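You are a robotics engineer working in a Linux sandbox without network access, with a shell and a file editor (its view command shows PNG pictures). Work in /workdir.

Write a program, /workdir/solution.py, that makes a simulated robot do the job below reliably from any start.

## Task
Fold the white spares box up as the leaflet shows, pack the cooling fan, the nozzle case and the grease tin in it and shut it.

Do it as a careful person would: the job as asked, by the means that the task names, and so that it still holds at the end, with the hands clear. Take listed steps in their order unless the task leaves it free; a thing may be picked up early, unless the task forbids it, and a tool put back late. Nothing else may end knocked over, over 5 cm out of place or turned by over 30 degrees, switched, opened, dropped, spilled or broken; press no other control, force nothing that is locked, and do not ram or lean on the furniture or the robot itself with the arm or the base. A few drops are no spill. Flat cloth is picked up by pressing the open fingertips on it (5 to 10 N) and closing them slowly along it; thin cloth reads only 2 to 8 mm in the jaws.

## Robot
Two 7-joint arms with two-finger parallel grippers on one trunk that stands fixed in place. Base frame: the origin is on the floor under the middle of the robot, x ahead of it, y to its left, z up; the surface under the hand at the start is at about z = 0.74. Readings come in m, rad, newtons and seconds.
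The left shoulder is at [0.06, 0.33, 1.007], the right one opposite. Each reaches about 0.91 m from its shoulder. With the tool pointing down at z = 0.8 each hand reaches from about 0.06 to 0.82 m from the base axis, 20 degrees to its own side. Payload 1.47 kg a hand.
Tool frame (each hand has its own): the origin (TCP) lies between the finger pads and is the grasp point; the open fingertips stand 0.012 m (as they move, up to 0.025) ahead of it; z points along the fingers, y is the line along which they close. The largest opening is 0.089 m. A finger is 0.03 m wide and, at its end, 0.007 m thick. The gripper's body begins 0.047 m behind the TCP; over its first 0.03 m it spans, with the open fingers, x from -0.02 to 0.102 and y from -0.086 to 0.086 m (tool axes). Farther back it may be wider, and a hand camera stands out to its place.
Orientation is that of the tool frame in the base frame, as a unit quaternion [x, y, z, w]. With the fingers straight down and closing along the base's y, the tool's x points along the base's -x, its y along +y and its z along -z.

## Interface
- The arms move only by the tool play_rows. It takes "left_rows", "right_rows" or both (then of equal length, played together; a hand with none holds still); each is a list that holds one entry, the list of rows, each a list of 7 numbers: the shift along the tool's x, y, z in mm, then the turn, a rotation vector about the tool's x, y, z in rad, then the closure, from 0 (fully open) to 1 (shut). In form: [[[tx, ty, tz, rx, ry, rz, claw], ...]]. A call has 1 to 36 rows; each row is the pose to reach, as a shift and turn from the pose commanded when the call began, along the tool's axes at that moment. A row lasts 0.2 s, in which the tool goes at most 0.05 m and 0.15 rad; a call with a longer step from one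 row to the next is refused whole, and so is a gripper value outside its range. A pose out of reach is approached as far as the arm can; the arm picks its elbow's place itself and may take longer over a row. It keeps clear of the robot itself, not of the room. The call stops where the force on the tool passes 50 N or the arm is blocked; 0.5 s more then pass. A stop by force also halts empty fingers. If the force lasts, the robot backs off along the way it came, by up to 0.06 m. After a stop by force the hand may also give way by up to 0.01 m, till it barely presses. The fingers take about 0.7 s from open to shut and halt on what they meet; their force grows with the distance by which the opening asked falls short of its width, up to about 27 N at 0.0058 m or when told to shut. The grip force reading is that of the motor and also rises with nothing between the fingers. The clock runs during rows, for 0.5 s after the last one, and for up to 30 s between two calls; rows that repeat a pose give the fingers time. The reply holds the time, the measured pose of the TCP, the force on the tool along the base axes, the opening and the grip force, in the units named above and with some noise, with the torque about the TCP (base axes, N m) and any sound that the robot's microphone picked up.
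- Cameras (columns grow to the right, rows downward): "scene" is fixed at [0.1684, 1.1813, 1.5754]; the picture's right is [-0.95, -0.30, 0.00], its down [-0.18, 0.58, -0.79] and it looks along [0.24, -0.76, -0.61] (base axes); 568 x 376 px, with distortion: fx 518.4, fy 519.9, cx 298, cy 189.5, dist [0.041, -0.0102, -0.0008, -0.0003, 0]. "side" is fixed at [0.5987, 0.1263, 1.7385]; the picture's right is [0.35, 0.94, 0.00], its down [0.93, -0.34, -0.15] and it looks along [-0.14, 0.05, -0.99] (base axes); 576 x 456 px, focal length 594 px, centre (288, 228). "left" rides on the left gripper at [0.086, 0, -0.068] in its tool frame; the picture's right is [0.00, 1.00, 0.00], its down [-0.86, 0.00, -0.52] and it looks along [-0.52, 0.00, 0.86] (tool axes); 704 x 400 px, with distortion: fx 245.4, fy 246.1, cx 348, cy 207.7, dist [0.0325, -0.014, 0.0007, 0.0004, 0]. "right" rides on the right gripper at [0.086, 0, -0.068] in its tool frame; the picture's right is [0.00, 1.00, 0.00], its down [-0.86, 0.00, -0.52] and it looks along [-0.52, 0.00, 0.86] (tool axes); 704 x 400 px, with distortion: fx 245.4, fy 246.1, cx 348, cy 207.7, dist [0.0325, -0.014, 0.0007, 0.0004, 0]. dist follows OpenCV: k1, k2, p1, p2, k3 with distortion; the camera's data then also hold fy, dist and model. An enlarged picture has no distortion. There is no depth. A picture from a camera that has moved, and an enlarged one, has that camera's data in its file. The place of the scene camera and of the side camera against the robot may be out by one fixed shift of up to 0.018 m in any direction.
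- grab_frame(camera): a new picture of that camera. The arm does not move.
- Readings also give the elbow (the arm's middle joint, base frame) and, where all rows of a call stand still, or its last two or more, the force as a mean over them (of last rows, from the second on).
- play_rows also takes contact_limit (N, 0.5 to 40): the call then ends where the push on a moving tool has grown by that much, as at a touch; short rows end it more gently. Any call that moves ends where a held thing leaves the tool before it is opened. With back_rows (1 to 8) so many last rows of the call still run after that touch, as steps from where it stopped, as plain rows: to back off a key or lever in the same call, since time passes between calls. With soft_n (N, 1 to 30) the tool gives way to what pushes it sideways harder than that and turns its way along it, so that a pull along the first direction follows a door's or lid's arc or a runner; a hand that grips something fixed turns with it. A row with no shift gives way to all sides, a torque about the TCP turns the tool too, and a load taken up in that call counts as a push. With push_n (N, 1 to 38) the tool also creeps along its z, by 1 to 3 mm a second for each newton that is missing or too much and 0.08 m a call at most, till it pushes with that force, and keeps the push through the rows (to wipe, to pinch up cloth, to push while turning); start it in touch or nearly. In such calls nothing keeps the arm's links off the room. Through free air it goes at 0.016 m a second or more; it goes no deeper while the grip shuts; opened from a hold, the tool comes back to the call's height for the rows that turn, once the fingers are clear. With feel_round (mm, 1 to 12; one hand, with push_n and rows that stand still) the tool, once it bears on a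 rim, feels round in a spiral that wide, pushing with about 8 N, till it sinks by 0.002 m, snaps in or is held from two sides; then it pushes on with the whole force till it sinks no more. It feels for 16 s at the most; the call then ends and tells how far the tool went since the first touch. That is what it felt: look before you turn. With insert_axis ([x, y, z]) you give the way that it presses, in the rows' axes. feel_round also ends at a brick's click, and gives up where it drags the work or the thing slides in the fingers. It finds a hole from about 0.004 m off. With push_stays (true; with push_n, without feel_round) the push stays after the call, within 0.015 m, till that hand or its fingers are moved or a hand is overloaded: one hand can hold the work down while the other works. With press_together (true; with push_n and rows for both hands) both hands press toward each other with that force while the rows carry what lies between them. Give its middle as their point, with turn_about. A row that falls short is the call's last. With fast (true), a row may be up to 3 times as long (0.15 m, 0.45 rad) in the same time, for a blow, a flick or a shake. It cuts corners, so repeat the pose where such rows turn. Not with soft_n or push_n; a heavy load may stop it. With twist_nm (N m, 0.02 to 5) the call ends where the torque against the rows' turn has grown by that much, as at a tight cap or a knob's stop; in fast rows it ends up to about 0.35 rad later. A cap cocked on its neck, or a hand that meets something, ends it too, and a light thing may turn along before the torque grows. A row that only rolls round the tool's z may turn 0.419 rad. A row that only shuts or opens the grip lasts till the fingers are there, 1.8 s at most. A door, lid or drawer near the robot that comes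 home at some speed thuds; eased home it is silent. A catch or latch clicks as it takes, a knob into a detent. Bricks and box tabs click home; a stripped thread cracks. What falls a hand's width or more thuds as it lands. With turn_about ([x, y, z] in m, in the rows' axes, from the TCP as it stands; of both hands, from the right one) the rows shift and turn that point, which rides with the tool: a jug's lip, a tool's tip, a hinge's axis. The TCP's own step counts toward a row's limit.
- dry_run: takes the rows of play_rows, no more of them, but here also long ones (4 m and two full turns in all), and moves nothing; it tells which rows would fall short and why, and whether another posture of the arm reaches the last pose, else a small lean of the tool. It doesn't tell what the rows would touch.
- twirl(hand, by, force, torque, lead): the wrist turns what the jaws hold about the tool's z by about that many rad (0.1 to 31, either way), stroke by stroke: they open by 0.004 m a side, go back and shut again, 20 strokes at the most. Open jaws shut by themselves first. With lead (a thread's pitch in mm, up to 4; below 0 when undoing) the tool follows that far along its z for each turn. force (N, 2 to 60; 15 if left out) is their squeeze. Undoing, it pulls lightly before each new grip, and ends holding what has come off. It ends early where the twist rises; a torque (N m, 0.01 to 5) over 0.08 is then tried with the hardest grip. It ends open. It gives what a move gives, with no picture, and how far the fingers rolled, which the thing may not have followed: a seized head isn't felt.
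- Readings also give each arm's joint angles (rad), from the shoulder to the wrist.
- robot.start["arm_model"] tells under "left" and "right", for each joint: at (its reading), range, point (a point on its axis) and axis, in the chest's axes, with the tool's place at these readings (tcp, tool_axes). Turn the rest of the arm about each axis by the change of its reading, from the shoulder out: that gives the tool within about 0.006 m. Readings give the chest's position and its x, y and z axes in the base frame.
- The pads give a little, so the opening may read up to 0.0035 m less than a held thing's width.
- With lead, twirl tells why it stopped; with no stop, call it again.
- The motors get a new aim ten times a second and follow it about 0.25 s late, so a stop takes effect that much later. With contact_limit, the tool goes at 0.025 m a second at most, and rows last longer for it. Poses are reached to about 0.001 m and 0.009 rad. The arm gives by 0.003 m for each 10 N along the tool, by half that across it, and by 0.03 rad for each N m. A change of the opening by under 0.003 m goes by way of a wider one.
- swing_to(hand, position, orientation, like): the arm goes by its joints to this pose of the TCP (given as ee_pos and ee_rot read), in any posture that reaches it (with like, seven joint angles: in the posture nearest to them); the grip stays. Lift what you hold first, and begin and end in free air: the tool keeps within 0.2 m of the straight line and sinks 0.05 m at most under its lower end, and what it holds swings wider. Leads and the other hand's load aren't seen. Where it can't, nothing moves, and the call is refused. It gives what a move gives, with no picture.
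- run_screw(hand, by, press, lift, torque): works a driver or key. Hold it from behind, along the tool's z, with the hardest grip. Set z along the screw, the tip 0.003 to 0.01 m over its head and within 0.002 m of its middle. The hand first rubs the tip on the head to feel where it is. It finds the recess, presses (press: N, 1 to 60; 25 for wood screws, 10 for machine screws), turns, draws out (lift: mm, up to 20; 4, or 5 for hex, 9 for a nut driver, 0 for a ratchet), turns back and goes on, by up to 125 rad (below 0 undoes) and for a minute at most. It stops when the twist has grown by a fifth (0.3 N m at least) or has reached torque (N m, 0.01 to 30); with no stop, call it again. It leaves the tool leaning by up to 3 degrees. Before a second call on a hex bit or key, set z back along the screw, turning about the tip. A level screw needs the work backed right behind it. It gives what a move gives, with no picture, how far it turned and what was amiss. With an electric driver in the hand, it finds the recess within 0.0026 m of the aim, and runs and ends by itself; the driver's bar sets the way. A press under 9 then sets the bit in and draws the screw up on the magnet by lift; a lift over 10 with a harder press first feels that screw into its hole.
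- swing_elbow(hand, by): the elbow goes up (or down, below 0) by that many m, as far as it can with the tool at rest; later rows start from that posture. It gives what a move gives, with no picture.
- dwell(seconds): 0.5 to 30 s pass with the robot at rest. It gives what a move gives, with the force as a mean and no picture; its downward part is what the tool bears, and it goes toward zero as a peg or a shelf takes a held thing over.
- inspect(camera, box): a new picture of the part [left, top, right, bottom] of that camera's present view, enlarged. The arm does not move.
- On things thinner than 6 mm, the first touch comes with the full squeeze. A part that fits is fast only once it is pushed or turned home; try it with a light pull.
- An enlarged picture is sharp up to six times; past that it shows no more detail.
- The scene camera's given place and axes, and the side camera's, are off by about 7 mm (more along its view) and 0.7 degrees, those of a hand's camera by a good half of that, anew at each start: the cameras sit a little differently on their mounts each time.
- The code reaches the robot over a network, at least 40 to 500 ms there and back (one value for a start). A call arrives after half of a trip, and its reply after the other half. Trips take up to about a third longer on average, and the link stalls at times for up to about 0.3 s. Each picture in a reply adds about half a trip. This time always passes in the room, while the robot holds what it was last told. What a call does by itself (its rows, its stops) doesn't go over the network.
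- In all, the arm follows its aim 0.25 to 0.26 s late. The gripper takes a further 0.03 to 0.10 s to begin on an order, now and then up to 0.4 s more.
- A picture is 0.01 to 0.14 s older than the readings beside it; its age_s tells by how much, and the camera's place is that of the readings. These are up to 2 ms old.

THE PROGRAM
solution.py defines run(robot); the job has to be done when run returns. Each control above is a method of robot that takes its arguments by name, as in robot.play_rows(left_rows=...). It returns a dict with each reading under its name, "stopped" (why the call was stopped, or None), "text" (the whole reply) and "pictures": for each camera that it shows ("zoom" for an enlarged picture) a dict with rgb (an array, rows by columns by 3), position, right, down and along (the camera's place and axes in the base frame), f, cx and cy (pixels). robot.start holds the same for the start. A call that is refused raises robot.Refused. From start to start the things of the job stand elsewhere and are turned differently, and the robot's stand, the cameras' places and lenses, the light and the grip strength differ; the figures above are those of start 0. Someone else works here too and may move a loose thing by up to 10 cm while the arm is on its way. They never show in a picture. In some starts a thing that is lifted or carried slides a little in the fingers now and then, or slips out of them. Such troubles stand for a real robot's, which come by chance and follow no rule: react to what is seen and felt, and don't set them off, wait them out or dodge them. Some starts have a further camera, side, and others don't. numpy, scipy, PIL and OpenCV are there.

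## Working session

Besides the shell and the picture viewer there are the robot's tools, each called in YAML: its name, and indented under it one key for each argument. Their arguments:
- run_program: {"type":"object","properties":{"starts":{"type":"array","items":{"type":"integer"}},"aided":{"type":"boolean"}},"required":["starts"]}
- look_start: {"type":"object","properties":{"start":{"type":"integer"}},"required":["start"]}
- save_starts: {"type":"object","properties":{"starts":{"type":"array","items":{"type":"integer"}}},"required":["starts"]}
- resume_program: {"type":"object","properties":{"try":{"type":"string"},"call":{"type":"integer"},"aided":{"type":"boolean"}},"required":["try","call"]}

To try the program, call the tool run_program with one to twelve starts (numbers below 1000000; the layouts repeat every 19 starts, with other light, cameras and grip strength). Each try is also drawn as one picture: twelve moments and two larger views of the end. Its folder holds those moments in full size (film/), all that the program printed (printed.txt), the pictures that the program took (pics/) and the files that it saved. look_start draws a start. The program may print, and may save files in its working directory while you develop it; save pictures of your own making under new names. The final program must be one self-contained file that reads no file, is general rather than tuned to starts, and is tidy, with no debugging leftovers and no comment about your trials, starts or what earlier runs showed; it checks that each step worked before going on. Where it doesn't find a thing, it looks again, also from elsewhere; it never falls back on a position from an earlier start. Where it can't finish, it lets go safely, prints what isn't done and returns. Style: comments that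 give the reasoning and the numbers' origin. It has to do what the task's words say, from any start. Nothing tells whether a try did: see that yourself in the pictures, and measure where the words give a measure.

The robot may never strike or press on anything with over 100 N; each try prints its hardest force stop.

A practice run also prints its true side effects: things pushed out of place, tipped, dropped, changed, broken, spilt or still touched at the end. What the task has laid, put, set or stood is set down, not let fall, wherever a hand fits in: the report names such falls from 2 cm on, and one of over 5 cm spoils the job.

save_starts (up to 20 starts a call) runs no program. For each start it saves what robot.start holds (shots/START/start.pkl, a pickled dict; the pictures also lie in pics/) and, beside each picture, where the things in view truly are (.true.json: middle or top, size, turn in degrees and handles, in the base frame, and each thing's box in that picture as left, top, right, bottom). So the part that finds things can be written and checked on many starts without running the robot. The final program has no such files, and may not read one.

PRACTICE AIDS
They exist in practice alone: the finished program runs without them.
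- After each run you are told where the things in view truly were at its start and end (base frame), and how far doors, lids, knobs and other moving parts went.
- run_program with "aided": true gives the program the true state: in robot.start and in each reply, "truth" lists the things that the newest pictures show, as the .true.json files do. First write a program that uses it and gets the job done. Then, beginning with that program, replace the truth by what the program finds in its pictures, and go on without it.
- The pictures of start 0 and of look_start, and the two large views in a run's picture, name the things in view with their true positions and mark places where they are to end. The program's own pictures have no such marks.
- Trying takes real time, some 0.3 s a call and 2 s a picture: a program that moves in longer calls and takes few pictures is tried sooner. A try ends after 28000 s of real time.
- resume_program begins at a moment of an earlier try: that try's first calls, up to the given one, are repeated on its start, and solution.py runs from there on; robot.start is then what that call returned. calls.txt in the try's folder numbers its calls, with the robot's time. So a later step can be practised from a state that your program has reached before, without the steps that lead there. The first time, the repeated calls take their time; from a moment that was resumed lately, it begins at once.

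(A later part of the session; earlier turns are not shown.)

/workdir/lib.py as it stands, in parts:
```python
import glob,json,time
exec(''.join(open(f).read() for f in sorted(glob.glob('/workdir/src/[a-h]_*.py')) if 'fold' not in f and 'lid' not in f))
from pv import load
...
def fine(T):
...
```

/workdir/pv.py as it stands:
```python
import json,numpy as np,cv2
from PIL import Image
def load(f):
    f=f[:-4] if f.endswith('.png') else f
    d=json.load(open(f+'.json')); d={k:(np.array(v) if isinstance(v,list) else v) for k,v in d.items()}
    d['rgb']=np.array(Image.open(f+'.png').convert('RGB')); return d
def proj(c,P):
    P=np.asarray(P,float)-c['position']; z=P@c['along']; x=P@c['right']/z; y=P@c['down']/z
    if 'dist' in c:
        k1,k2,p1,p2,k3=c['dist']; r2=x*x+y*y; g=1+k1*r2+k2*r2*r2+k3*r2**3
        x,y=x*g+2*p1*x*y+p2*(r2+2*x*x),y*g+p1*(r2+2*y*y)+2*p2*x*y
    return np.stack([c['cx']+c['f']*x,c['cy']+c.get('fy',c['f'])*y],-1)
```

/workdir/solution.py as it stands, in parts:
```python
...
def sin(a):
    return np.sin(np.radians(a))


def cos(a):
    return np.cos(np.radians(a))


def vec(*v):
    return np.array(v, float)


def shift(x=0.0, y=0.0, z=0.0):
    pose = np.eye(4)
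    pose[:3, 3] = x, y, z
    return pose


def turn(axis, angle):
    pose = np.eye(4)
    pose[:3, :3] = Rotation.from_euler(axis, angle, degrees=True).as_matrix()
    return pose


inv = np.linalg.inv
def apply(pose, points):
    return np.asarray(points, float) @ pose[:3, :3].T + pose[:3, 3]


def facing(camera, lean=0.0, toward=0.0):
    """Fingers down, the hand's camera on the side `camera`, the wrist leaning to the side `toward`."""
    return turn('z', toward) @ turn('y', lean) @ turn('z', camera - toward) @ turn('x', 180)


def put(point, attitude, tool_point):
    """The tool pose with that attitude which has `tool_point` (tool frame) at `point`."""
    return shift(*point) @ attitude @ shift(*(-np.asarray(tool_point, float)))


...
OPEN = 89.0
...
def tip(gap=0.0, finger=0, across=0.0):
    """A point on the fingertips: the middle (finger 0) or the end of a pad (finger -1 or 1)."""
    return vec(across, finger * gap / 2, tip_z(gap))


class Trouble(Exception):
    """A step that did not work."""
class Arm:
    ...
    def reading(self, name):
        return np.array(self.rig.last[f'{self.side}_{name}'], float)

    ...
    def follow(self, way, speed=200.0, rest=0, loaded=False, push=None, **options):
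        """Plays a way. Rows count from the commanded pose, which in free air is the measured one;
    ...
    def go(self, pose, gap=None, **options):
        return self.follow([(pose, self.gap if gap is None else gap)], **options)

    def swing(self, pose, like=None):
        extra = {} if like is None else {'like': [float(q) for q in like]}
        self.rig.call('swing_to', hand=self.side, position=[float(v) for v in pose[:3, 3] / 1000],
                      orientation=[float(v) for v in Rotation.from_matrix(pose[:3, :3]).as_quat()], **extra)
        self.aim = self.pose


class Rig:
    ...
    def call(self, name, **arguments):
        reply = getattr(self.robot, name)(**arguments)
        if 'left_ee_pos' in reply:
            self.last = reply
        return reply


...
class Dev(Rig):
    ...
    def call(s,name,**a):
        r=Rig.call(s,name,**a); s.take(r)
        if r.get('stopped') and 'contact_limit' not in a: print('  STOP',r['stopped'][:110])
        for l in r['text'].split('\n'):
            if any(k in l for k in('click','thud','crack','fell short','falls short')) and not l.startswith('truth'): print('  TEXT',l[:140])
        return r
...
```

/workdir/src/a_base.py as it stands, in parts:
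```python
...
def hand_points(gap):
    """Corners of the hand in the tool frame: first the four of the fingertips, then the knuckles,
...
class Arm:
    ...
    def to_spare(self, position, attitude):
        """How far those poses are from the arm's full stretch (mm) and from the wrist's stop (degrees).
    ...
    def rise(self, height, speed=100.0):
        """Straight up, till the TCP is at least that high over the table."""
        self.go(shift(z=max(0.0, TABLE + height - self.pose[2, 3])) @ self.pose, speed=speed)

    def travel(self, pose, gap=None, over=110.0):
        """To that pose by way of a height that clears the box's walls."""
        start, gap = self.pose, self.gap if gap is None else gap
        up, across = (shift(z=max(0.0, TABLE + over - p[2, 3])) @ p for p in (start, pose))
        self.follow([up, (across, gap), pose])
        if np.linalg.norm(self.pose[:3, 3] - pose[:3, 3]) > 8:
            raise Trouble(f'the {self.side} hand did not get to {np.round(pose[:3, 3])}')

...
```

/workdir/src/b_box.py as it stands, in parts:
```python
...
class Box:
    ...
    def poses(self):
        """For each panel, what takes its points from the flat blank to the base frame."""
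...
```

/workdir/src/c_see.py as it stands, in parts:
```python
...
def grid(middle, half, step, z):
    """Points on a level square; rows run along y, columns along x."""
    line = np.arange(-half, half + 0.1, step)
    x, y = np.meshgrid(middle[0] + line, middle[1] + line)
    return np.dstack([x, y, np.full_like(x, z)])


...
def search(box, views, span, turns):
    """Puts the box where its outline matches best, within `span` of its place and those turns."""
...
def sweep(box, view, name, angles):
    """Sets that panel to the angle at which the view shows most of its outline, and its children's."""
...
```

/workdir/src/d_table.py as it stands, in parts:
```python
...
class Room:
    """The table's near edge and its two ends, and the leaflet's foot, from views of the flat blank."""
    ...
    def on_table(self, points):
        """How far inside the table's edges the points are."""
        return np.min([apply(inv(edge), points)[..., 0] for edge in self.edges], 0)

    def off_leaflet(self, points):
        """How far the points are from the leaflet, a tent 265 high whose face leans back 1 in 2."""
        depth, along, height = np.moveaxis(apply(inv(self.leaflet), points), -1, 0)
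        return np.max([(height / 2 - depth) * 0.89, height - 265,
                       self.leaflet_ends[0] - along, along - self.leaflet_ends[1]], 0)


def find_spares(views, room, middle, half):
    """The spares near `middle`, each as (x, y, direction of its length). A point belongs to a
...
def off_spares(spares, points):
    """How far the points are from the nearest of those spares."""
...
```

```bash
cd /workdir; cat > src/i_poses.py <<'E'


# ---------------------------------------------------------------------------------------------
# Hand poses, in the frame of the box or of one of its creases
# ---------------------------------------------------------------------------------------------
SHUT_TIP = np.array([(x, s * half, 25 - back) for x in (-15, 15) for s in (-1, 1)
                     for half, back in ((6, 0), (12.5, 10), (12.5, 22))])


def holding(arm, y, z=CARD, x=0.0):
    """Shut fingers on the card, the wrist leaning to the arm's own side, out of the other's way."""
    return put((x, y, z), facing(0, 30, 90 * arm.sign), tip())


def touching(point, normal, attitude):
    """The shut fingers against the face of a card whose middle plane passes `point`."""
    thickness = np.max(-(apply(attitude, SHUT_TIP) - apply(attitude, tip())) @ normal)
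    return put(point + (CARD / 2 + thickness) * normal, attitude, tip())


class Crease:
    """A panel that one open finger raises from the table and folds over with its pad. The frame lies
    under the crease, x toward the panel's parent. `side` (1 or -1) is where along y the camera is."""

    def __init__(self, name, side, y=0.0, width=None):
        self.side = side
        self.frame = shift(y=y) @ PANELS[name].frame
        self.width = width or PANELS[name].width

    def attitude(self, back, roll=0.0, skew=0.0):
        return turn('z', self.side * skew) @ turn('y', -back) @ turn('x', -self.side * roll) @ facing(90 * self.side)

    def edge(self, angle):
        """The lower corner of the free edge, with the panel up by `angle`."""
        return vec(-self.width * cos(angle) - 1.5 * sin(angle), 0, 1.5 + self.width * sin(angle) - 1.5 * cos(angle))

    def pad(self, point, back, gap, finger=1):
        """The outer finger's (1) or the inner finger's (-1) pad tip at `point`, the wrist leaning back."""
        return self.frame @ put(point, self.attitude(back), tip(gap, -finger * self.side)), gap

    def corner(self, x, z, back=5.0, roll=-2.0, skew=3.0):
        """The outer fingertip's leading corner at (x, z); as given it is the lowest and touches first."""
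        return self.frame @ put((x, -15 * self.side, z), self.attitude(back, roll, skew), tip(OPEN, -self.side, -15))

    def landing(self, z=0.0):
        return self.corner(-self.width - 7, z)

    def arc(self, start, end):
        """The pad 9 below the free edge, from one angle to another. The fingers narrow as the panel
        comes over, so that the inner one stays off the holding hand."""
        way = []
        for angle in np.linspace(start, end, int(abs(end - start) / 8) + 2):
            slope = max(angle, 78)
            way.append(self.pad(self.edge(angle) - 9 * vec(-cos(slope), 0, sin(slope)),
                                np.interp(angle, [110, 150], [12, -3]), np.interp(angle, [60, 110], [OPEN, 30])))
        return way


CREASES = {'front wall': Crease('front wall', -1, width=103.5), 'lid flap': Crease('lid flap', 1),
           **{f'{side} side': Crease(f'{side} side', -s, 25) for s, side in SIDES.items()},
           **{f'{side} lid wing': Crease(f'{side} lid wing', -s, 33) for s, side in SIDES.items()}}


def on_ear(s, e, stand, angle):
    """Shut fingers on the outer face of the ear at corner (s, e), 36 from its crease and 9 above the
    floor's, where the push hardly bends the side that carries it. `stand` is that side's angle."""
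    up, inward, out = vec(s * cos(stand), 0, sin(stand)), vec(-s * sin(stand), 0, cos(stand)), vec(0, e, 0)
    point = vec(s * 91.5, e * 78.5, 1.5) + 9 * up + 36 * (out * cos(angle) + inward * sin(angle))
    return touching(point, out * sin(angle) - inward * cos(angle), facing(90 * e))


def on_side(s, angle):
    """Shut fingers on the outer face of a standing side, 35 up from its crease."""
    return touching(vec(s * (91.5 + 35 * cos(angle)), -45, 1.5 + 35 * sin(angle)),
                    vec(s * sin(angle), 0, -cos(angle)), facing(-90))


def behind_lid(y, z, lean, gap=0.0):
    """The left hand leaning back from the lid, the tip of its rear finger at (y, z)."""
    return put((0, y, z), facing(0, lean, 90), tip(gap, 1)), gap


def before_flap(y, z, lean=20.0):
    """The right hand leaning back from the front wall, the far edge of its shut tips at (y, z)."""
    return put((0, y, z), facing(-90, lean, -90), tip(0, 0, -15)), 0.0


def round_back_wall(angle):
    """(y, z) of the lid's outer face, 180 from the back wall's crease, with both up by `angle`."""
    return 81.5 + 180 * cos(angle), 1.5 + 180 * sin(angle)


# ---------------------------------------------------------------------------------------------
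# Where the box should stand
# ---------------------------------------------------------------------------------------------


def tray_poses(left, right):
    """The outermost poses of folding the tray: (arm, pose, gap, whether the fingers need the table)."""
    return [(right, holding(right, -55), 0, True), (left, holding(left, 35), 0, True),
            (right, CREASES['front wall'].landing(), OPEN, True),
            *((left, CREASES[f'{side} side'].landing(), OPEN, True) for side in SIDES.values()),
            *((arm, on_ear(s, arm.sign, 88, -35), 0, False) for s in SIDES for arm in (left, right))]


def lid_poses(left, right):
    """The same for folding the lid, packing and shutting."""
    return [(right, holding(right, 170), 0, True), (left, *behind_lid(330, 30, 45), False),
            (right, *before_flap(-40, 56, 0), False), (right, shift(40, 33, 90) @ facing(-90), 60, False),
            *((left, CREASES[name].landing(), OPEN, True) for name in ('left lid wing', 'right lid wing', 'lid flap'))]


class Stage:
    """Judges places for the box. An ease of 0 is just possible, and 1 is comfortable."""

    def __init__(self, box, room, spares):
        self.place, self.room, self.spares = box.place, room, spares
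        self.outline = np.vstack([apply(inv(box.pose) @ pose, PANELS[name].marks[::8, :3])
                                  for name, pose in box.poses().items()])

    @staticmethod
    def at(spots, yaw, points):
        return apply(turn('z', yaw), points) + np.c_[spots, np.full(len(spots), TABLE)][:, None]

    def clearance(self, spots, yaw):
        outline = self.at(spots, yaw, self.outline)
        return np.array([self.room.off_leaflet(outline).min(1), off_spares(self.spares, outline).min(1)])

    def ease(self, poses, spots, yaw):
        ease = [*(self.clearance(spots, yaw) - 8) / 15]
        for arm, pose, gap, lands in poses:
            hand = self.at(spots, yaw, apply(pose, hand_points(gap)))
            reach, roll = arm.to_spare(self.at(spots, yaw, [pose[:3, 3]])[:, 0], turn('z', yaw) @ pose)
            ease += [(reach - 12) / 50, (roll - 5) / 20, (self.room.off_leaflet(hand).min(1) - 8) / 20,
                     (off_spares(self.spares, hand[:, :4]).min(1) - 10) / 15]
            if lands:
                ease.append((self.room.on_table(hand[:, :4]).min(1) - 5) / 15)
        return np.array(ease)

    def suits(self, poses):
        return self.ease(poses, self.place[None, :2], self.place[2]).min() >= 0

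    def way_is_free(self, goal, grips):
        """Whether sliding straight there takes the box no nearer to anything than 6 mm, or than it is."""
        least = np.minimum(self.clearance(self.place[None, :2], self.place[2]) - 2, 6)
        for *spot, yaw in np.linspace(self.place, goal, 12)[1:]:
            if np.any(self.clearance([spot], yaw) < least):
                return False
            for arm, pose in grips:
                point = self.at([spot], yaw, [pose[:3, 3]])[0, 0]
                if min(arm.to_spare(point, turn('z', yaw) @ pose)[0], self.room.on_table(point) - 20) < 0:
                    return False
        return True

    def best(self, poses, later, grips):
        """The easiest place for those poses, and if it can be for the later ones, that has a free way."""
        spots, places = grid((450, 130), 200, 8, 0)[:, 12:-12, :2].reshape(-1, 2), []
        for yaw in np.arange(-27.0, 28, 3):
            ease = self.ease(poses, spots, yaw)
            ok = ease.min(0) >= 0.15
            if ok.any():
                cost = np.sum(np.clip(1 - ease[:, ok], 0, 3) ** 2, 0) + 0.3 * (yaw / 27) ** 2
                cost += 0.5 * np.sum(np.clip(1 - self.ease(later, spots[ok], yaw), 0, 1.5) ** 2, 0)
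                cost += np.linalg.norm(spots[ok] - self.place[:2], axis=1) / 1000
                places += [(c, *spot, yaw) for c, spot in zip(cost, spots[ok])]
        return next((vec(*place) for _, *place in sorted(places)[:600] if self.way_is_free(place, grips)), None)
E
cat > src/j_job.py <<'E'


# ---------------------------------------------------------------------------------------------
# The job. Folded card springs back to about 0.55 of the most that it was bent (0.6 if it was held
# there a while), so what has to stand square is folded nearly flat first.
# ---------------------------------------------------------------------------------------------
HIGH = TABLE + 350  # the fingertips clear the leaflet
LOCKED = ('front wall', 'wall top', 'inner wall')


class Job:
    def __init__(self, robot):
        self.rig = Rig(robot)
        self.left, self.right = self.rig.left, self.rig.right
        self.box = self.room = self.holder = None
        self.spares, self.packed, self.locked = {}, {}, False

    # ----- looking -----

    def park(self, arm):
        arm.travel(shift(320, 470 * arm.sign, HIGH) @ facing(0), over=max(110.0, arm.pose[2, 3] - TABLE))

    def survey(self):
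        """Three views by each hand, turned differently. They give the blank's place, the room and,
        since all six have to agree, how the cameras really sit on their mounts."""
        for arm in (self.left, self.right):
            pose = arm.pose
            pose[:3, 3] = min(pose[0, 3], 400), pose[1, 3], HIGH
            arm.go(pose)
        self.left.go(shift(y=470 - self.left.pose[1, 3]) @ self.left.pose)
        for nudge in (0, 50, -50):
            views = []
            for arm, y in ((self.right, -50 + nudge), (self.left, 200 + nudge)):
                arm.swing(shift(330, y, HIGH) @ facing(180))
                views.append(arm.view())
                arm.follow([shift(410, y, HIGH) @ facing(-90 * arm.sign), shift(500, y, HIGH) @ facing(0)])
                views.append(arm.view())
                arm.go(shift(450, y + 120 * arm.sign, HIGH) @ facing(90 * arm.sign))
                views.append(arm.view())
                self.park(arm)
            box = Box((480, 150, 0))
            search(box, views, 320, np.arange(-180, 180, 3))
            fit(box, views, {}, (self.left.eye, self.right.eye))
            matches = fit(box, views, {}, (self.left.eye, self.right.eye))
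            dev(self, 'survey', matches, self.left.eye.mount, self.right.eye.mount)  #D
            if all(good > max(60, 0.65 * seen) for good, seen in matches):
                self.box, self.room = box, Room(views, box)
                self.spares = find_spares(views, self.room, (500, -30), 390)
                return
            for arm in (self.left, self.right):
                arm.eye.mount = np.zeros(6)
        raise Trouble('the flat blank was not found')

    def look(self, arm, y=None, moved=None):
        """Finds the box anew, from above that y of it or from where the hand is. `moved` gives, for
        panels that were just worked on, the range of angles in which they are to be sought."""
        for attempt in range(3):
            if y is not None or attempt:
                spot = shift(-30 * (attempt == 2), 100 * arm.sign if y is None else y, 230 + 50 * attempt)
                arm.travel(self.box.pose @ spot @ facing(90 * arm.sign), over=200)
            view = arm.view()
            for span in (0, 120):
                box = Box(self.box.place, self.box.angle)
                if span:
                    search(box, [view], span, np.arange(-21, 22, 3))
                fit(box, [view], self.slack(box))
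                for name, (low, high) in (moved or {}).items():
                    sweep(box, view, name, np.arange(low, high + 1, 3))
                (good, seen), = fit(box, [view], self.slack(box))
                dev(self, f'look {arm.side} {y} {span} {good}/{seen}', box=box)  #D
                if good > max(50, 0.6 * seen):
                    self.box = box
                    return view
        raise Trouble('the box is not to be seen')

    def slack(self, box):
        """How many degrees each folded panel may have moved unseen."""
        return {name: 1.0 if self.locked and (name in LOCKED or 'front' in name or 'side' in name) else 4.0
                for name, angle in box.angle.items() if angle}

    def persist(self, arm, action, check, complaint, tries=4):
        """Does the action till the check finds it done."""
        for _ in range(tries):
            try:
                action()
            except Trouble as why:
                print(f'Trying again, as {why}.')
                arm.rise(110, speed=50)
            if check():
                return
        raise Trouble(complaint)

    # ----- moving and holding the box -----

    def stage(self, poses, later=()):
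        """Slides the box, a finger of each hand on it, to where there is room and reach for those poses."""
        for attempt in range(4):
            view = self.look(self.right, -150)
            self.spares.update(find_spares([view], self.room, apply(self.box.pose, (0, -230, 0)), 300))
            stage = Stage(self.box, self.room, self.spares)
            dev(self, 'ease', stage.ease(poses, self.box.place[None, :2], self.box.place[2]).min(), self.spares)  #D
            if stage.suits(poses):
                return
            inner = max((0, -45, 45), key=lambda x: min(45, self.room.on_table(apply(self.box.pose, (x, 225, 0)))))
            grips = [(self.right, holding(self.right, 25 if self.locked else -55)),
                     (self.left, holding(self.left, 225, x=inner))]
            goal = stage.best(poses, later, grips)
            dev(self, 'goal', goal)  #D
            if goal is None or attempt == 3:
                break
            self.drag(goal, grips)
        raise Trouble('there is no room on the table to fold the box')

    def drag(self, goal, grips):
        """The rubber tips hold the card better than the table does, already at 7 N each."""
        for arm, pose in grips:
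            arm.travel(self.box.pose @ shift(z=90) @ pose, 0)
        expected = self.box.place
        self.look(self.left)
        if np.abs(self.box.place - expected).max() < 10:
            for arm, pose in grips:
                arm.go(self.box.pose @ shift(z=6) @ pose, speed=100, rest=1)
                arm.go(arm.aim, rest=6, loaded=True, push=vec(0, 0, -7))
            dev(self, 'drag from', self.left.force, self.right.force)  #D
            count = int(np.abs((goal - self.box.place) / (6, 6, 1.5)).max()) + 1
            moves = [Box(place).pose @ inv(self.box.pose) for place in np.linspace(self.box.place, goal, count + 1)[1:]]
            ways = [(arm, [(move @ arm.aim, 0.0) for move in moves]) for arm, _ in grips]
            for first in range(0, count, 36):
                rows = {key: rows for arm, way in ways for key, rows in arm.rows(way[first:first + 36]).items()}
                if self.rig.call('play_rows', **rows)['stopped']:
                    break
            dev(self, 'drag to', self.left.force, self.right.force)  #D
            self.box.place = goal.copy()
        for arm, _ in grips:
            arm.rise(60, speed=60)
        self.park(self.left)

    def hold(self, arm, y, force, other_y):
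        """Pins the card to the table at that y. The other hand then looks from above `other_y`."""
        other = self.left if arm is self.right else self.right
        for _ in range(3):
            arm.travel(self.box.pose @ holding(arm, y, 110), 0)
            self.look(arm)
            arm.travel(self.box.pose @ holding(arm, y, 70), over=0)
            arm.go(self.box.pose @ holding(arm, y, 9), speed=80, rest=2)
            arm.go(arm.aim, rest=6, loaded=True, push=vec(0, 0, -force), push_stays=True)
            self.holder = arm, force
            self.brace(vec(0, 0, 0))
            self.look(other, other_y)
            miss = apply(inv(self.box.pose) @ arm.pose, tip()) - (0, y, CARD)
            dev(self, 'hold', miss, arm.force)  #D
            if np.abs(miss).max() < 12:
                return
            self.release()
        raise Trouble('the box could not be held down')

    def brace(self, side_force):
        """The holding arm is springy (0.7 mm per N), so the card would slide before the finger took
        any load. It leans against the coming push beforehand, till it feels that force (box frame)."""
        arm, force = self.holder
        for _ in range(3):
            excess = (arm.force - self.box.pose[:3, :3] @ side_force) * (1, 1, 0)
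            if np.linalg.norm(excess) < 2.5 and arm.force[2] > 0.7 * force:
                return
            arm.go(shift(*excess * 0.65) @ arm.aim, speed=20, rest=3, loaded=True, push=vec(0, 0, -force), push_stays=True)

    def release(self):
        arm, self.holder = self.holder[0], None
        arm.rise(60, speed=50)
        self.park(arm)

    # ----- folding -----

    def flick(self, arm, crease, top, force):
        """Gets a finger under a panel that lies on the table. The tip lands beside it, presses on its
        3 mm edge, takes the edge up by friction, rolls its other corner under it and lifts it to `top`."""
        box = self.box.pose
        frame, inward = box @ crease.frame, (box @ crease.frame)[:3, 0]

        def corner(pose):
            return apply(inv(frame) @ pose, tip(OPEN, -crease.side, -15))[[0, 2]]

        arm.travel(box @ crease.landing(70), OPEN, over=95)
        arm.go(box @ crease.landing(4), speed=100, rest=1)
        arm.go(arm.aim, loaded=True, rest=4, push=vec(0, 0, -5))
        table = corner(arm.pose)[1]
        dev(self, 'landed', corner(arm.pose), frame[:3, :3].T @ arm.force)  #D
        if table > 2.5:
            raise Trouble('the finger landed on something')
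        arm.go(shift(z=-1) @ arm.aim, loaded=True, rest=7, push=inward * force)
        dev(self, 'edge', corner(arm.pose), frame[:3, :3].T @ arm.force)  #D
        arm.go(shift(z=7 + 0.3 * arm.force[2]) @ arm.aim, loaded=True, speed=15, rest=1, push=inward * force)
        dev(self, 'lift', corner(arm.pose), frame[:3, :3].T @ arm.force)  #D
        roll = np.degrees(np.arcsin(np.clip((corner(arm.pose)[1] - table + 0.5) / 30, 0.1, 0.3)))
        x, z = corner(arm.aim)
        arm.follow([box @ crease.corner(x, z, 5, roll - 2, 3), box @ crease.corner(x, z + 1, 8, roll, 1),
                    box @ crease.corner(x, z + 2, 12, roll, -1)], loaded=True, push=inward * force)
        dev(self, 'roll', corner(arm.pose), frame[:3, :3].T @ arm.force)  #D
        first = np.degrees(np.arcsin(8 / crease.width))
        arm.follow([shift(*frame[:3, :3] @ (crease.edge(angle) - crease.edge(first))) @ arm.aim
                    for angle in np.linspace(first, top, 9)[1:]], loaded=True)
        dev(self, 'up', corner(arm.pose), frame[:3, :3].T @ arm.force)  #D
        if arm.force @ inward > -1.5:
            raise Trouble('the edge slipped off the finger')
        arm.aim = shift(*inward * 0.55 * force) @ arm.pose

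    def play(self, arm, way, **options):
        """Follows a way that is given in the box's frame."""
        return arm.follow([(self.box.pose @ pose, gap) for pose, gap in way], **options)

    def get_behind(self, arm, crease, angle):
        """Brings the outer finger down beside a panel that stands off the table, to below its edge."""
        arm.travel(self.box.pose @ crease.pad((-crease.width - 9, 0, max(4, crease.edge(angle)[2] - 14)), 12, OPEN)[0], OPEN)

    def fold(self, name, end, wait, least, look_y):
        """Folds a side, a wing or the lid's flap over to `end`, till it stays up by `least`."""
        arm, crease = self.left, CREASES[name]
        ears = [other for other, panel in PANELS.items() if panel.parent == name]

        def action():
            self.brace(crease.frame[:3, 0] * 3.5)
            start = self.box.angle[name]
            if start < 20:
                self.flick(arm, crease, 45, 9)
                start = 58
            else:
                self.get_behind(arm, crease, start)
            self.play(arm, crease.arc(start, end), loaded=True, speed=50, rest=1)
            if wait:
                self.rig.call('dwell', seconds=wait)
            dev(self, 'held', (self.box.pose @ crease.frame)[:3, :3].T @ arm.force)  #D
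            back = [(pose, arm.gap) for pose, _ in crease.arc(end, 75)[1:-2]]
            self.play(arm, back + [crease.pad((-25, 0, 100), 5, arm.gap)], speed=80, loaded=True)
            self.box.angle.update({name: 0.56 * end}, **dict.fromkeys(ears, -18.0))  # the floor's neighbours splay the ears

        def check():
            self.look(arm, look_y, {name: (0, 120), **dict.fromkeys(ears, (-45, 9))})
            return self.box.angle[name] >= least

        self.persist(arm, action, check, f'the {name} does not stay up', tries=5)

    def fold_ear(self, arm, s):
        """Turns an ear in past square: short of that it would jam the wall that closes over it."""
        name, side = f'{SIDES[s]} {ENDS[arm.sign]} ear', f'{SIDES[s]} side'

        def action():
            stand, start = min(self.box.angle[side], 90) - 3, min(self.box.angle[name] - 17, max(-35, self.box.angle[name] - 35))
            way = [(on_ear(s, arm.sign, stand, angle), 0.0) for angle in np.linspace(start, 167, 16)]
            arm.travel(self.box.pose @ shift(z=60) @ way[0][0], 0)
            self.play(arm, way[:1], speed=100)
            self.play(arm, way, loaded=True, speed=80, rest=2)
            self.rig.call('dwell', seconds=15)
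            dev(self, 'ear held', self.box.pose[:3, :3].T @ arm.force)  #D
            back = [(on_ear(s, arm.sign, stand, angle), 0.0) for angle in (150, 125, 100, 70)]
            self.play(arm, back + [(shift(z=85) @ back[-1][0], 0.0)], speed=100)
            self.box.angle[name] = 97.0

        def check():
            self.look(arm, 70 * arm.sign, {side: (72, 102), name: (-45, 126)})
            return self.box.angle[name] >= 89

        self.persist(arm, action, check, f'the {name} does not stay in')

    def square_side(self, s):
        """Turning its ears leans a side outward; a push from outside sets it upright again."""
        arm, name, reach = self.right, f'{SIDES[s]} side', iter((97, 101, 105))

        def action():
            arm.travel(self.box.pose @ shift(z=60) @ on_side(s, 60), 0)
            self.play(arm, [(on_side(s, 60), 0.0)], speed=100)
            self.play(arm, [(on_side(s, angle), 0.0) for angle in (80, next(reach))], speed=40, rest=2, loaded=True)
            self.play(arm, [(on_side(s, 70), 0.0), (shift(z=65) @ on_side(s, 65), 0.0)], speed=60, loaded=True)

        def check():
            self.look(arm, -70, {name: (72, 102)})
            return self.box.angle[name] >= 86.5

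        if self.box.angle[name] < 87.5:
            self.persist(arm, action, check, f'the {name} leans outward', tries=3)

    def raise_front(self):
        """Stands the front wall up against the ears and starts the two creases of its top."""
        arm, crease = self.right, CREASES['front wall']

        def action():
            self.brace(vec(0, 3, 0))
            if self.box.angle['front wall'] < 12:
                self.flick(arm, crease, 35, 7)
            else:
                self.get_behind(arm, crease, self.box.angle['front wall'])
            way = [crease.pad(crease.edge(a) * 100 / crease.width - 11 * vec(-cos(max(a, 78)), 0, sin(max(a, 78))), 12, OPEN)
                   for a in np.linspace(45, 100, 8)]
            way += [crease.pad((2 + 40 * sin(a) - 1.5 * cos(a), 0, 53 + 40 * cos(a) + 1.5 * sin(a)), 12, gap)
                    for a, gap in ((30, 70), (45, 55), (55, 45))]
            self.play(arm, way, loaded=True, speed=60, rest=5)
            self.play(arm, [crease.pad((0, 0, 118), 12, 45)], speed=80)
            self.box.angle.update({'front wall': 47.0, 'wall top': 16.0, 'inner wall': 1.0})

        def check():
            self.look(arm, -110, {'front wall': (0, 81), 'wall top': (0, 60)})
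            return self.box.angle['front wall'] > 35

        self.persist(arm, action, check, 'the front wall does not come up', tries=5)

    def tuck_in(self):
        """Rolls the inner wall over the ears and down. The inner finger leads: it stands the front
        wall up, lays the inner wall over and slides down it, while the outer finger comes to back the
        front wall. Closing the fingers then presses the three layers together."""
        arm, crease = self.right, CREASES['front wall']

        def lead(x, z, back, gap):
            return crease.pad((x, 0, z), back, gap, finger=-1)

        def over(angle):
            """On the inner wall, which has tipped from upright by `angle` round the top of the ears."""
            radius = np.interp(angle, [0, 90, 150], [34, 39, 41])
            x = np.interp(angle, [90, 150], [0, 6.5]) + radius * sin(angle) - 1.5 * cos(angle)
            back = np.interp(angle, [60, 90, 120, 150], [40, 30, 18, 6])
            gap = 48 if angle < 100 else (x + 1.5 + np.interp(angle, [100, 120, 180], [3, 0, -1])) / cos(back)
            return lead(x, 51 + radius * cos(angle) + 1.5 * sin(angle), back, gap)

        arm.travel(self.box.pose @ lead(-95, 125, 20, 48)[0], 48)
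        self.play(arm, [lead(-85, 125, 20, 48), lead(-75, 80, 40, 48)], speed=100)
        self.play(arm, [lead(-45, 72, 40, 48), lead(-14, 82, 40, 48)], speed=60, loaded=True)
        self.play(arm, [over(angle) for angle in (30, 60, 80, 95)], speed=50, loaded=True)
        dev(self, 'over 95', self.box.pose[:3, :3].T @ arm.force, arm.width)  #D
        self.play(arm, [over(angle) for angle in (110, 125, 140, 153)], speed=40, loaded=True, rest=2)
        dev(self, 'over 153', self.box.pose[:3, :3].T @ arm.force, arm.width)  #D
        try:
            for x, z, back in ((30, 11, 3), (33, 7, 0), (35, 3, 0)):
                self.play(arm, [lead(x, z, back, x + 2.5)], speed=20, loaded=True, rest=1)
                dev(self, 'down', self.box.pose[:3, :3].T @ arm.force, arm.width)  #D
                if np.linalg.norm(arm.force) > 20:
                    raise Trouble('the inner wall jams')
            for gap in (28, 22, 16, 10, 0):
                self.play(arm, [(lead(max(gap, 9.5) - 1.5, 4.5, 0, max(gap, 9.5))[0], gap)], speed=20, loaded=True, rest=2)
                dev(self, 'close', self.box.pose[:3, :3].T @ arm.force, arm.width)  #D
            if arm.width > 12:  # wall, ear and inner wall lie 9.5 thick
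                raise Trouble('the inner wall is not home')
        finally:
            arm.go(arm.aim, max(25.0, arm.width + 10), loaded=True, rest=3)
        arm.rise(95, speed=80)

    def seat(self):
        """Presses the doubled wall down till its two tabs have clicked into the floor."""
        arm, crease = self.right, CREASES['front wall']
        for y in (0, 45, -45):
            arm.travel(self.box.pose @ crease.pad((3.3, y, 72), 0, 0)[0], 0, over=95)
            self.play(arm, [crease.pad((3.3, y, 57), 0, 0)], speed=40, rest=1)
            for force in (8, 16, 25):
                arm.go(arm.aim, loaded=True, rest=5, push=vec(0, 0, -force))
            dev(self, 'seat', self.rig.clicks, apply(inv(self.box.pose) @ arm.pose, tip()))  #D
            arm.rise(95, speed=60)
            if self.rig.clicks >= 2:
                return
        raise Trouble('the tabs did not click')

    # ----- the steps of the leaflet -----

    def fold_sides(self):
        self.stage(tray_poses(self.left, self.right), lid_poses(self.left, self.right))
        self.hold(self.right, -55, 32, 130)
        for side in SIDES.values():
            self.fold(f'{side} side', 158, 30, 82, 130)

    def fold_ears(self):
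        for s in (1, -1):
            self.fold_ear(self.left, s)
        self.left.rise(150)
        self.release()
        self.hold(self.left, 35, 30, -110)
        for s in (1, -1):
            self.fold_ear(self.right, s)
            self.square_side(s)

    def lock_front(self):
        def action():
            self.rig.clicks = 0
            self.tuck_in()
            self.seat()
            self.box.angle.update(dict.fromkeys((*LOCKED, 'left front ear', 'right front ear', 'left side', 'right side'), 90.0))

        def check():
            self.look(self.right, -110, {'front wall': (30, 99)})
            return self.rig.clicks >= 2 and self.box.angle['front wall'] > 83

        self.raise_front()
        self.persist(self.right, action, check, 'the front wall does not lock', tries=3)
        self.locked = True
        self.release()

    def fold_lid(self):
        self.stage(lid_poses(self.left, self.right))
        self.hold(self.right, 170, 30, 270)
        for side in SIDES.values():
            self.fold(f'{side} lid wing', 168, 15, 91, 270)
        self.fold('lid flap', 135, 0, 55, 270)
        self.release()
E
cat > src/z_run.py <<'E'


def run(robot):
    job = Job(robot)
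    steps = [('finding the blank', job.survey), ('folding the sides up', job.fold_sides),
             ('turning the ears in', job.fold_ears), ('locking the front wall', job.lock_front),
             ('folding the wings and the flap', job.fold_lid)]
    steps = dev_start(job, steps)  #D
    try:
        while steps:
            dev_save(job, steps[0][1].__name__)  #D
            steps[0][1]()
            steps.pop(0)
        print('The box is folded, packed and shut.')
    except Trouble as why:
        print(f'Stopped, as {why}. Not done: {", ".join(name for name, _ in steps)}.')
    dev_save(job, 'end')  #D
E
cat > src/dev.txt <<'E'

# ---- development aids ----
import pickle, base64, json
np.set_printoptions(precision=1, suppress=True, linewidth=250)
TRUTH = {}; FRESH = set(); NCALL = [0]; LOG = []; FIRST = LAST = STATE = None
def short(n): return ''.join(w[0] for w in n.split())
def log(*a):
    with open('log.txt', 'a') as f: print(*a, file=f)
def dev_call(rig, name, args, reply):
    NCALL[0] += 1; FRESH.clear()
    for t in reply.get('truth', []) or []:
        n = t['name'].replace('white spares box', '').strip(); TRUTH[n] = t; FRESH.add(n)
    if reply.get('stopped'): log('   STOP', reply['stopped'][:150])
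    for l in reply['text'].split('\n'):
        if any(k in l for k in ('heard', 'short', 'left the', 'slip')) and not l.startswith('truth'): log('   TEXT', l[:170])
def dev(job, tag, *a, box=None):
    s = ''
    if box is not None:
        T = TRUTH.get('')
        s = str(box.place) + (' err ' + str(box.place - [T['centre'][0] * 1000, T['centre'][1] * 1000, T['yaw']]) if T else '')
        s += ' ' + ' '.join('%s %.0f' % (short(n), v) + ('/%.0f' % TRUTH[n]['now'] if n in FRESH else '') for n, v in box.angle.items() if v or (n in FRESH and abs(TRUTH[n].get('now', 0)) > 2))
    elif FRESH:
        new = {n: round(TRUTH[n]['now']) for n in FRESH if 'now' in TRUTH[n]}
        s = ' '.join('%s=%d' % (short(n), v) for n, v in sorted(new.items()) if abs(v - OLD.get(n, 0)) >= 2)
        OLD.update({n: v for n, v in new.items() if abs(v - OLD.get(n, 0)) >= 2})
    log('%d t%.0f' % (NCALL[0], job.rig.last['clock']), tag, *[round(float(x), 2) if isinstance(x, float) else x for x in a], s)
OLD = {}
def dev_save(job, name):
    d = dict(box=job.box and (job.box.place, job.box.angle), room=job.room and job.room.__dict__, spares=job.spares, packed=job.packed, locked=job.locked,
             holder=job.holder and (job.holder[0].side, job.holder[1]), arms={a.side: (a.aim, a.gap, a.eye.__dict__) for a in (job.left, job.right)}, n=NCALL[0])
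    pickle.dump(d, open('state_%s.pkl' % name, 'wb')); log('=====', name, 'call', NCALL[0], 't', job.rig.last['clock'], job.left.reading('joint angles'), job.right.reading('joint angles'))
def dev_start(job, steps):
    names = [s[1].__name__ for s in steps]
    if STATE:
        d = pickle.loads(base64.b64decode(STATE)); job.box = Box(*d['box']); job.room = Room.__new__(Room); job.room.__dict__ = d['room']
        job.spares, job.packed, job.locked = d['spares'], d['packed'], d['locked']; NCALL[0] = d['n']
        job.holder = d['holder'] and (getattr(job, d['holder'][0]), d['holder'][1])
        for s, (aim, gap, eye) in d['arms'].items(): a = getattr(job, s); a.aim, a.gap, a.eye.__dict__ = aim, gap, eye
    return steps[names.index(FIRST) if FIRST else 0:names.index(LAST) + 1 if LAST else None]
E
cat > mk.py <<'E'
"""mk.py final | mk.py [from=runs/X:step] [last=step] [extra=file]"""
import sys,glob,base64,py_compile,pickle
a=dict(x.split('=') for x in sys.argv[1:] if '=' in x)
s=''.join(open(f).read() for f in sorted(glob.glob('/workdir/src/*.py')))
if 'final' in sys.argv: s=''.join(l for l in s.splitlines(True) if not l.rstrip().endswith('#D'))
else:
    s+=open('/workdir/src/dev.txt').read()
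    if 'from' in a:
        d,n=a['from'].split(':'); b=open(f'{d}/state_{n}.pkl','rb').read()
        s+=f"FIRST={a.get('first',n)!r}\nSTATE={base64.b64encode(b)!r}\n"; print('resume at call',pickle.loads(b)['n'])
    if 'last' in a: s+=f"LAST={a['last']!r}\n"
    if 'extra' in a: s+=open(a['extra']).read()
open('/workdir/solution.py','w').write(s); py_compile.compile('/workdir/solution.py',doraise=True); print(len(s.splitlines()),'lines')
E
sed -i "s#src/\[a-h\]_\*.py')) if 'fold' not in f and 'lid' not in f))#src/[a-i]_*.py'))))#" lib.py; head -3 lib.py
cat > t9.py <<'E'
from lib import *
class A(Arm):
    def __init__(s,sign): s.sign=sign; s.shoulder=vec(60,330*sign,1007)
L,Rr=A(1),A(-1)
for s in range(6):
    d=f'runs/045_start{s}'
    V,eyes,fs=survey(d); T=json.load(open(d+'/truth.json')); E=list(eyes.values())
    box=Box(fine(T)); q=fit(box,V,{},eyes=E); R=Room(V,box); F=find_spares(V,R,(500,-30),390); t0=time.time()
    st=Stage(box,R,F); P=tray_poses(L,Rr); Q=lid_poses(L,Rr); grips=[(Rr,holding(Rr,-55)),(L,holding(L,225))]
    g=st.best(P,Q,grips); e=lambda P,g: (round(st.ease(P,g[None,:2],g[2]).min(),2),int(st.ease(P,g[None,:2],g[2]).argmin()))
    print(s,box.place,e(P,box.place),'->',g,g is not None and (e(P,g),e(Q,g)),'%.1f'%(time.time()-t0))
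E
python t9.py
```

```text
import glob,json,time
exec(''.join(open(f).read() for f in sorted(glob.glob('/workdir/src/[a-i]_*.py'))))
from pv import load
0 [536.4 269.3  13.3] (np.float64(-2.2), 39) -> [466. 258.  -9.] ((np.float64(0.21), 39), (np.float64(-1.05), 15)) 8.3
1 [414.5 173.5 -18.1] (np.float64(-0.21), 32) -> [426. 162.   3.] ((np.float64(1.13), 21), (np.float64(0.89), 15)) 7.6
2 [405.8 211.5  20.6] (np.float64(-0.43), 41) -> [386. 186.   3.] ((np.float64(0.95), 32), (np.float64(0.97), 15)) 8.4
3 [534.2  32.5   7.7] (np.float64(0.69), 39) -> [522.  66.   0.] ((np.float64(0.99), 39), (np.float64(0.97), 15)) 7.8
4 [468.2 117.1  38.5] (np.float64(-0.29), 39) -> [474. 130.   3.] ((np.float64(0.93), 1), (np.float64(0.77), 15)) 8.1
5 [568.4 -21.1  -0.9] (np.float64(-0.35), 24) -> [530.  10.   3.] ((np.float64(0.95), 22), (np.float64(1.4), 23)) 6.9
```

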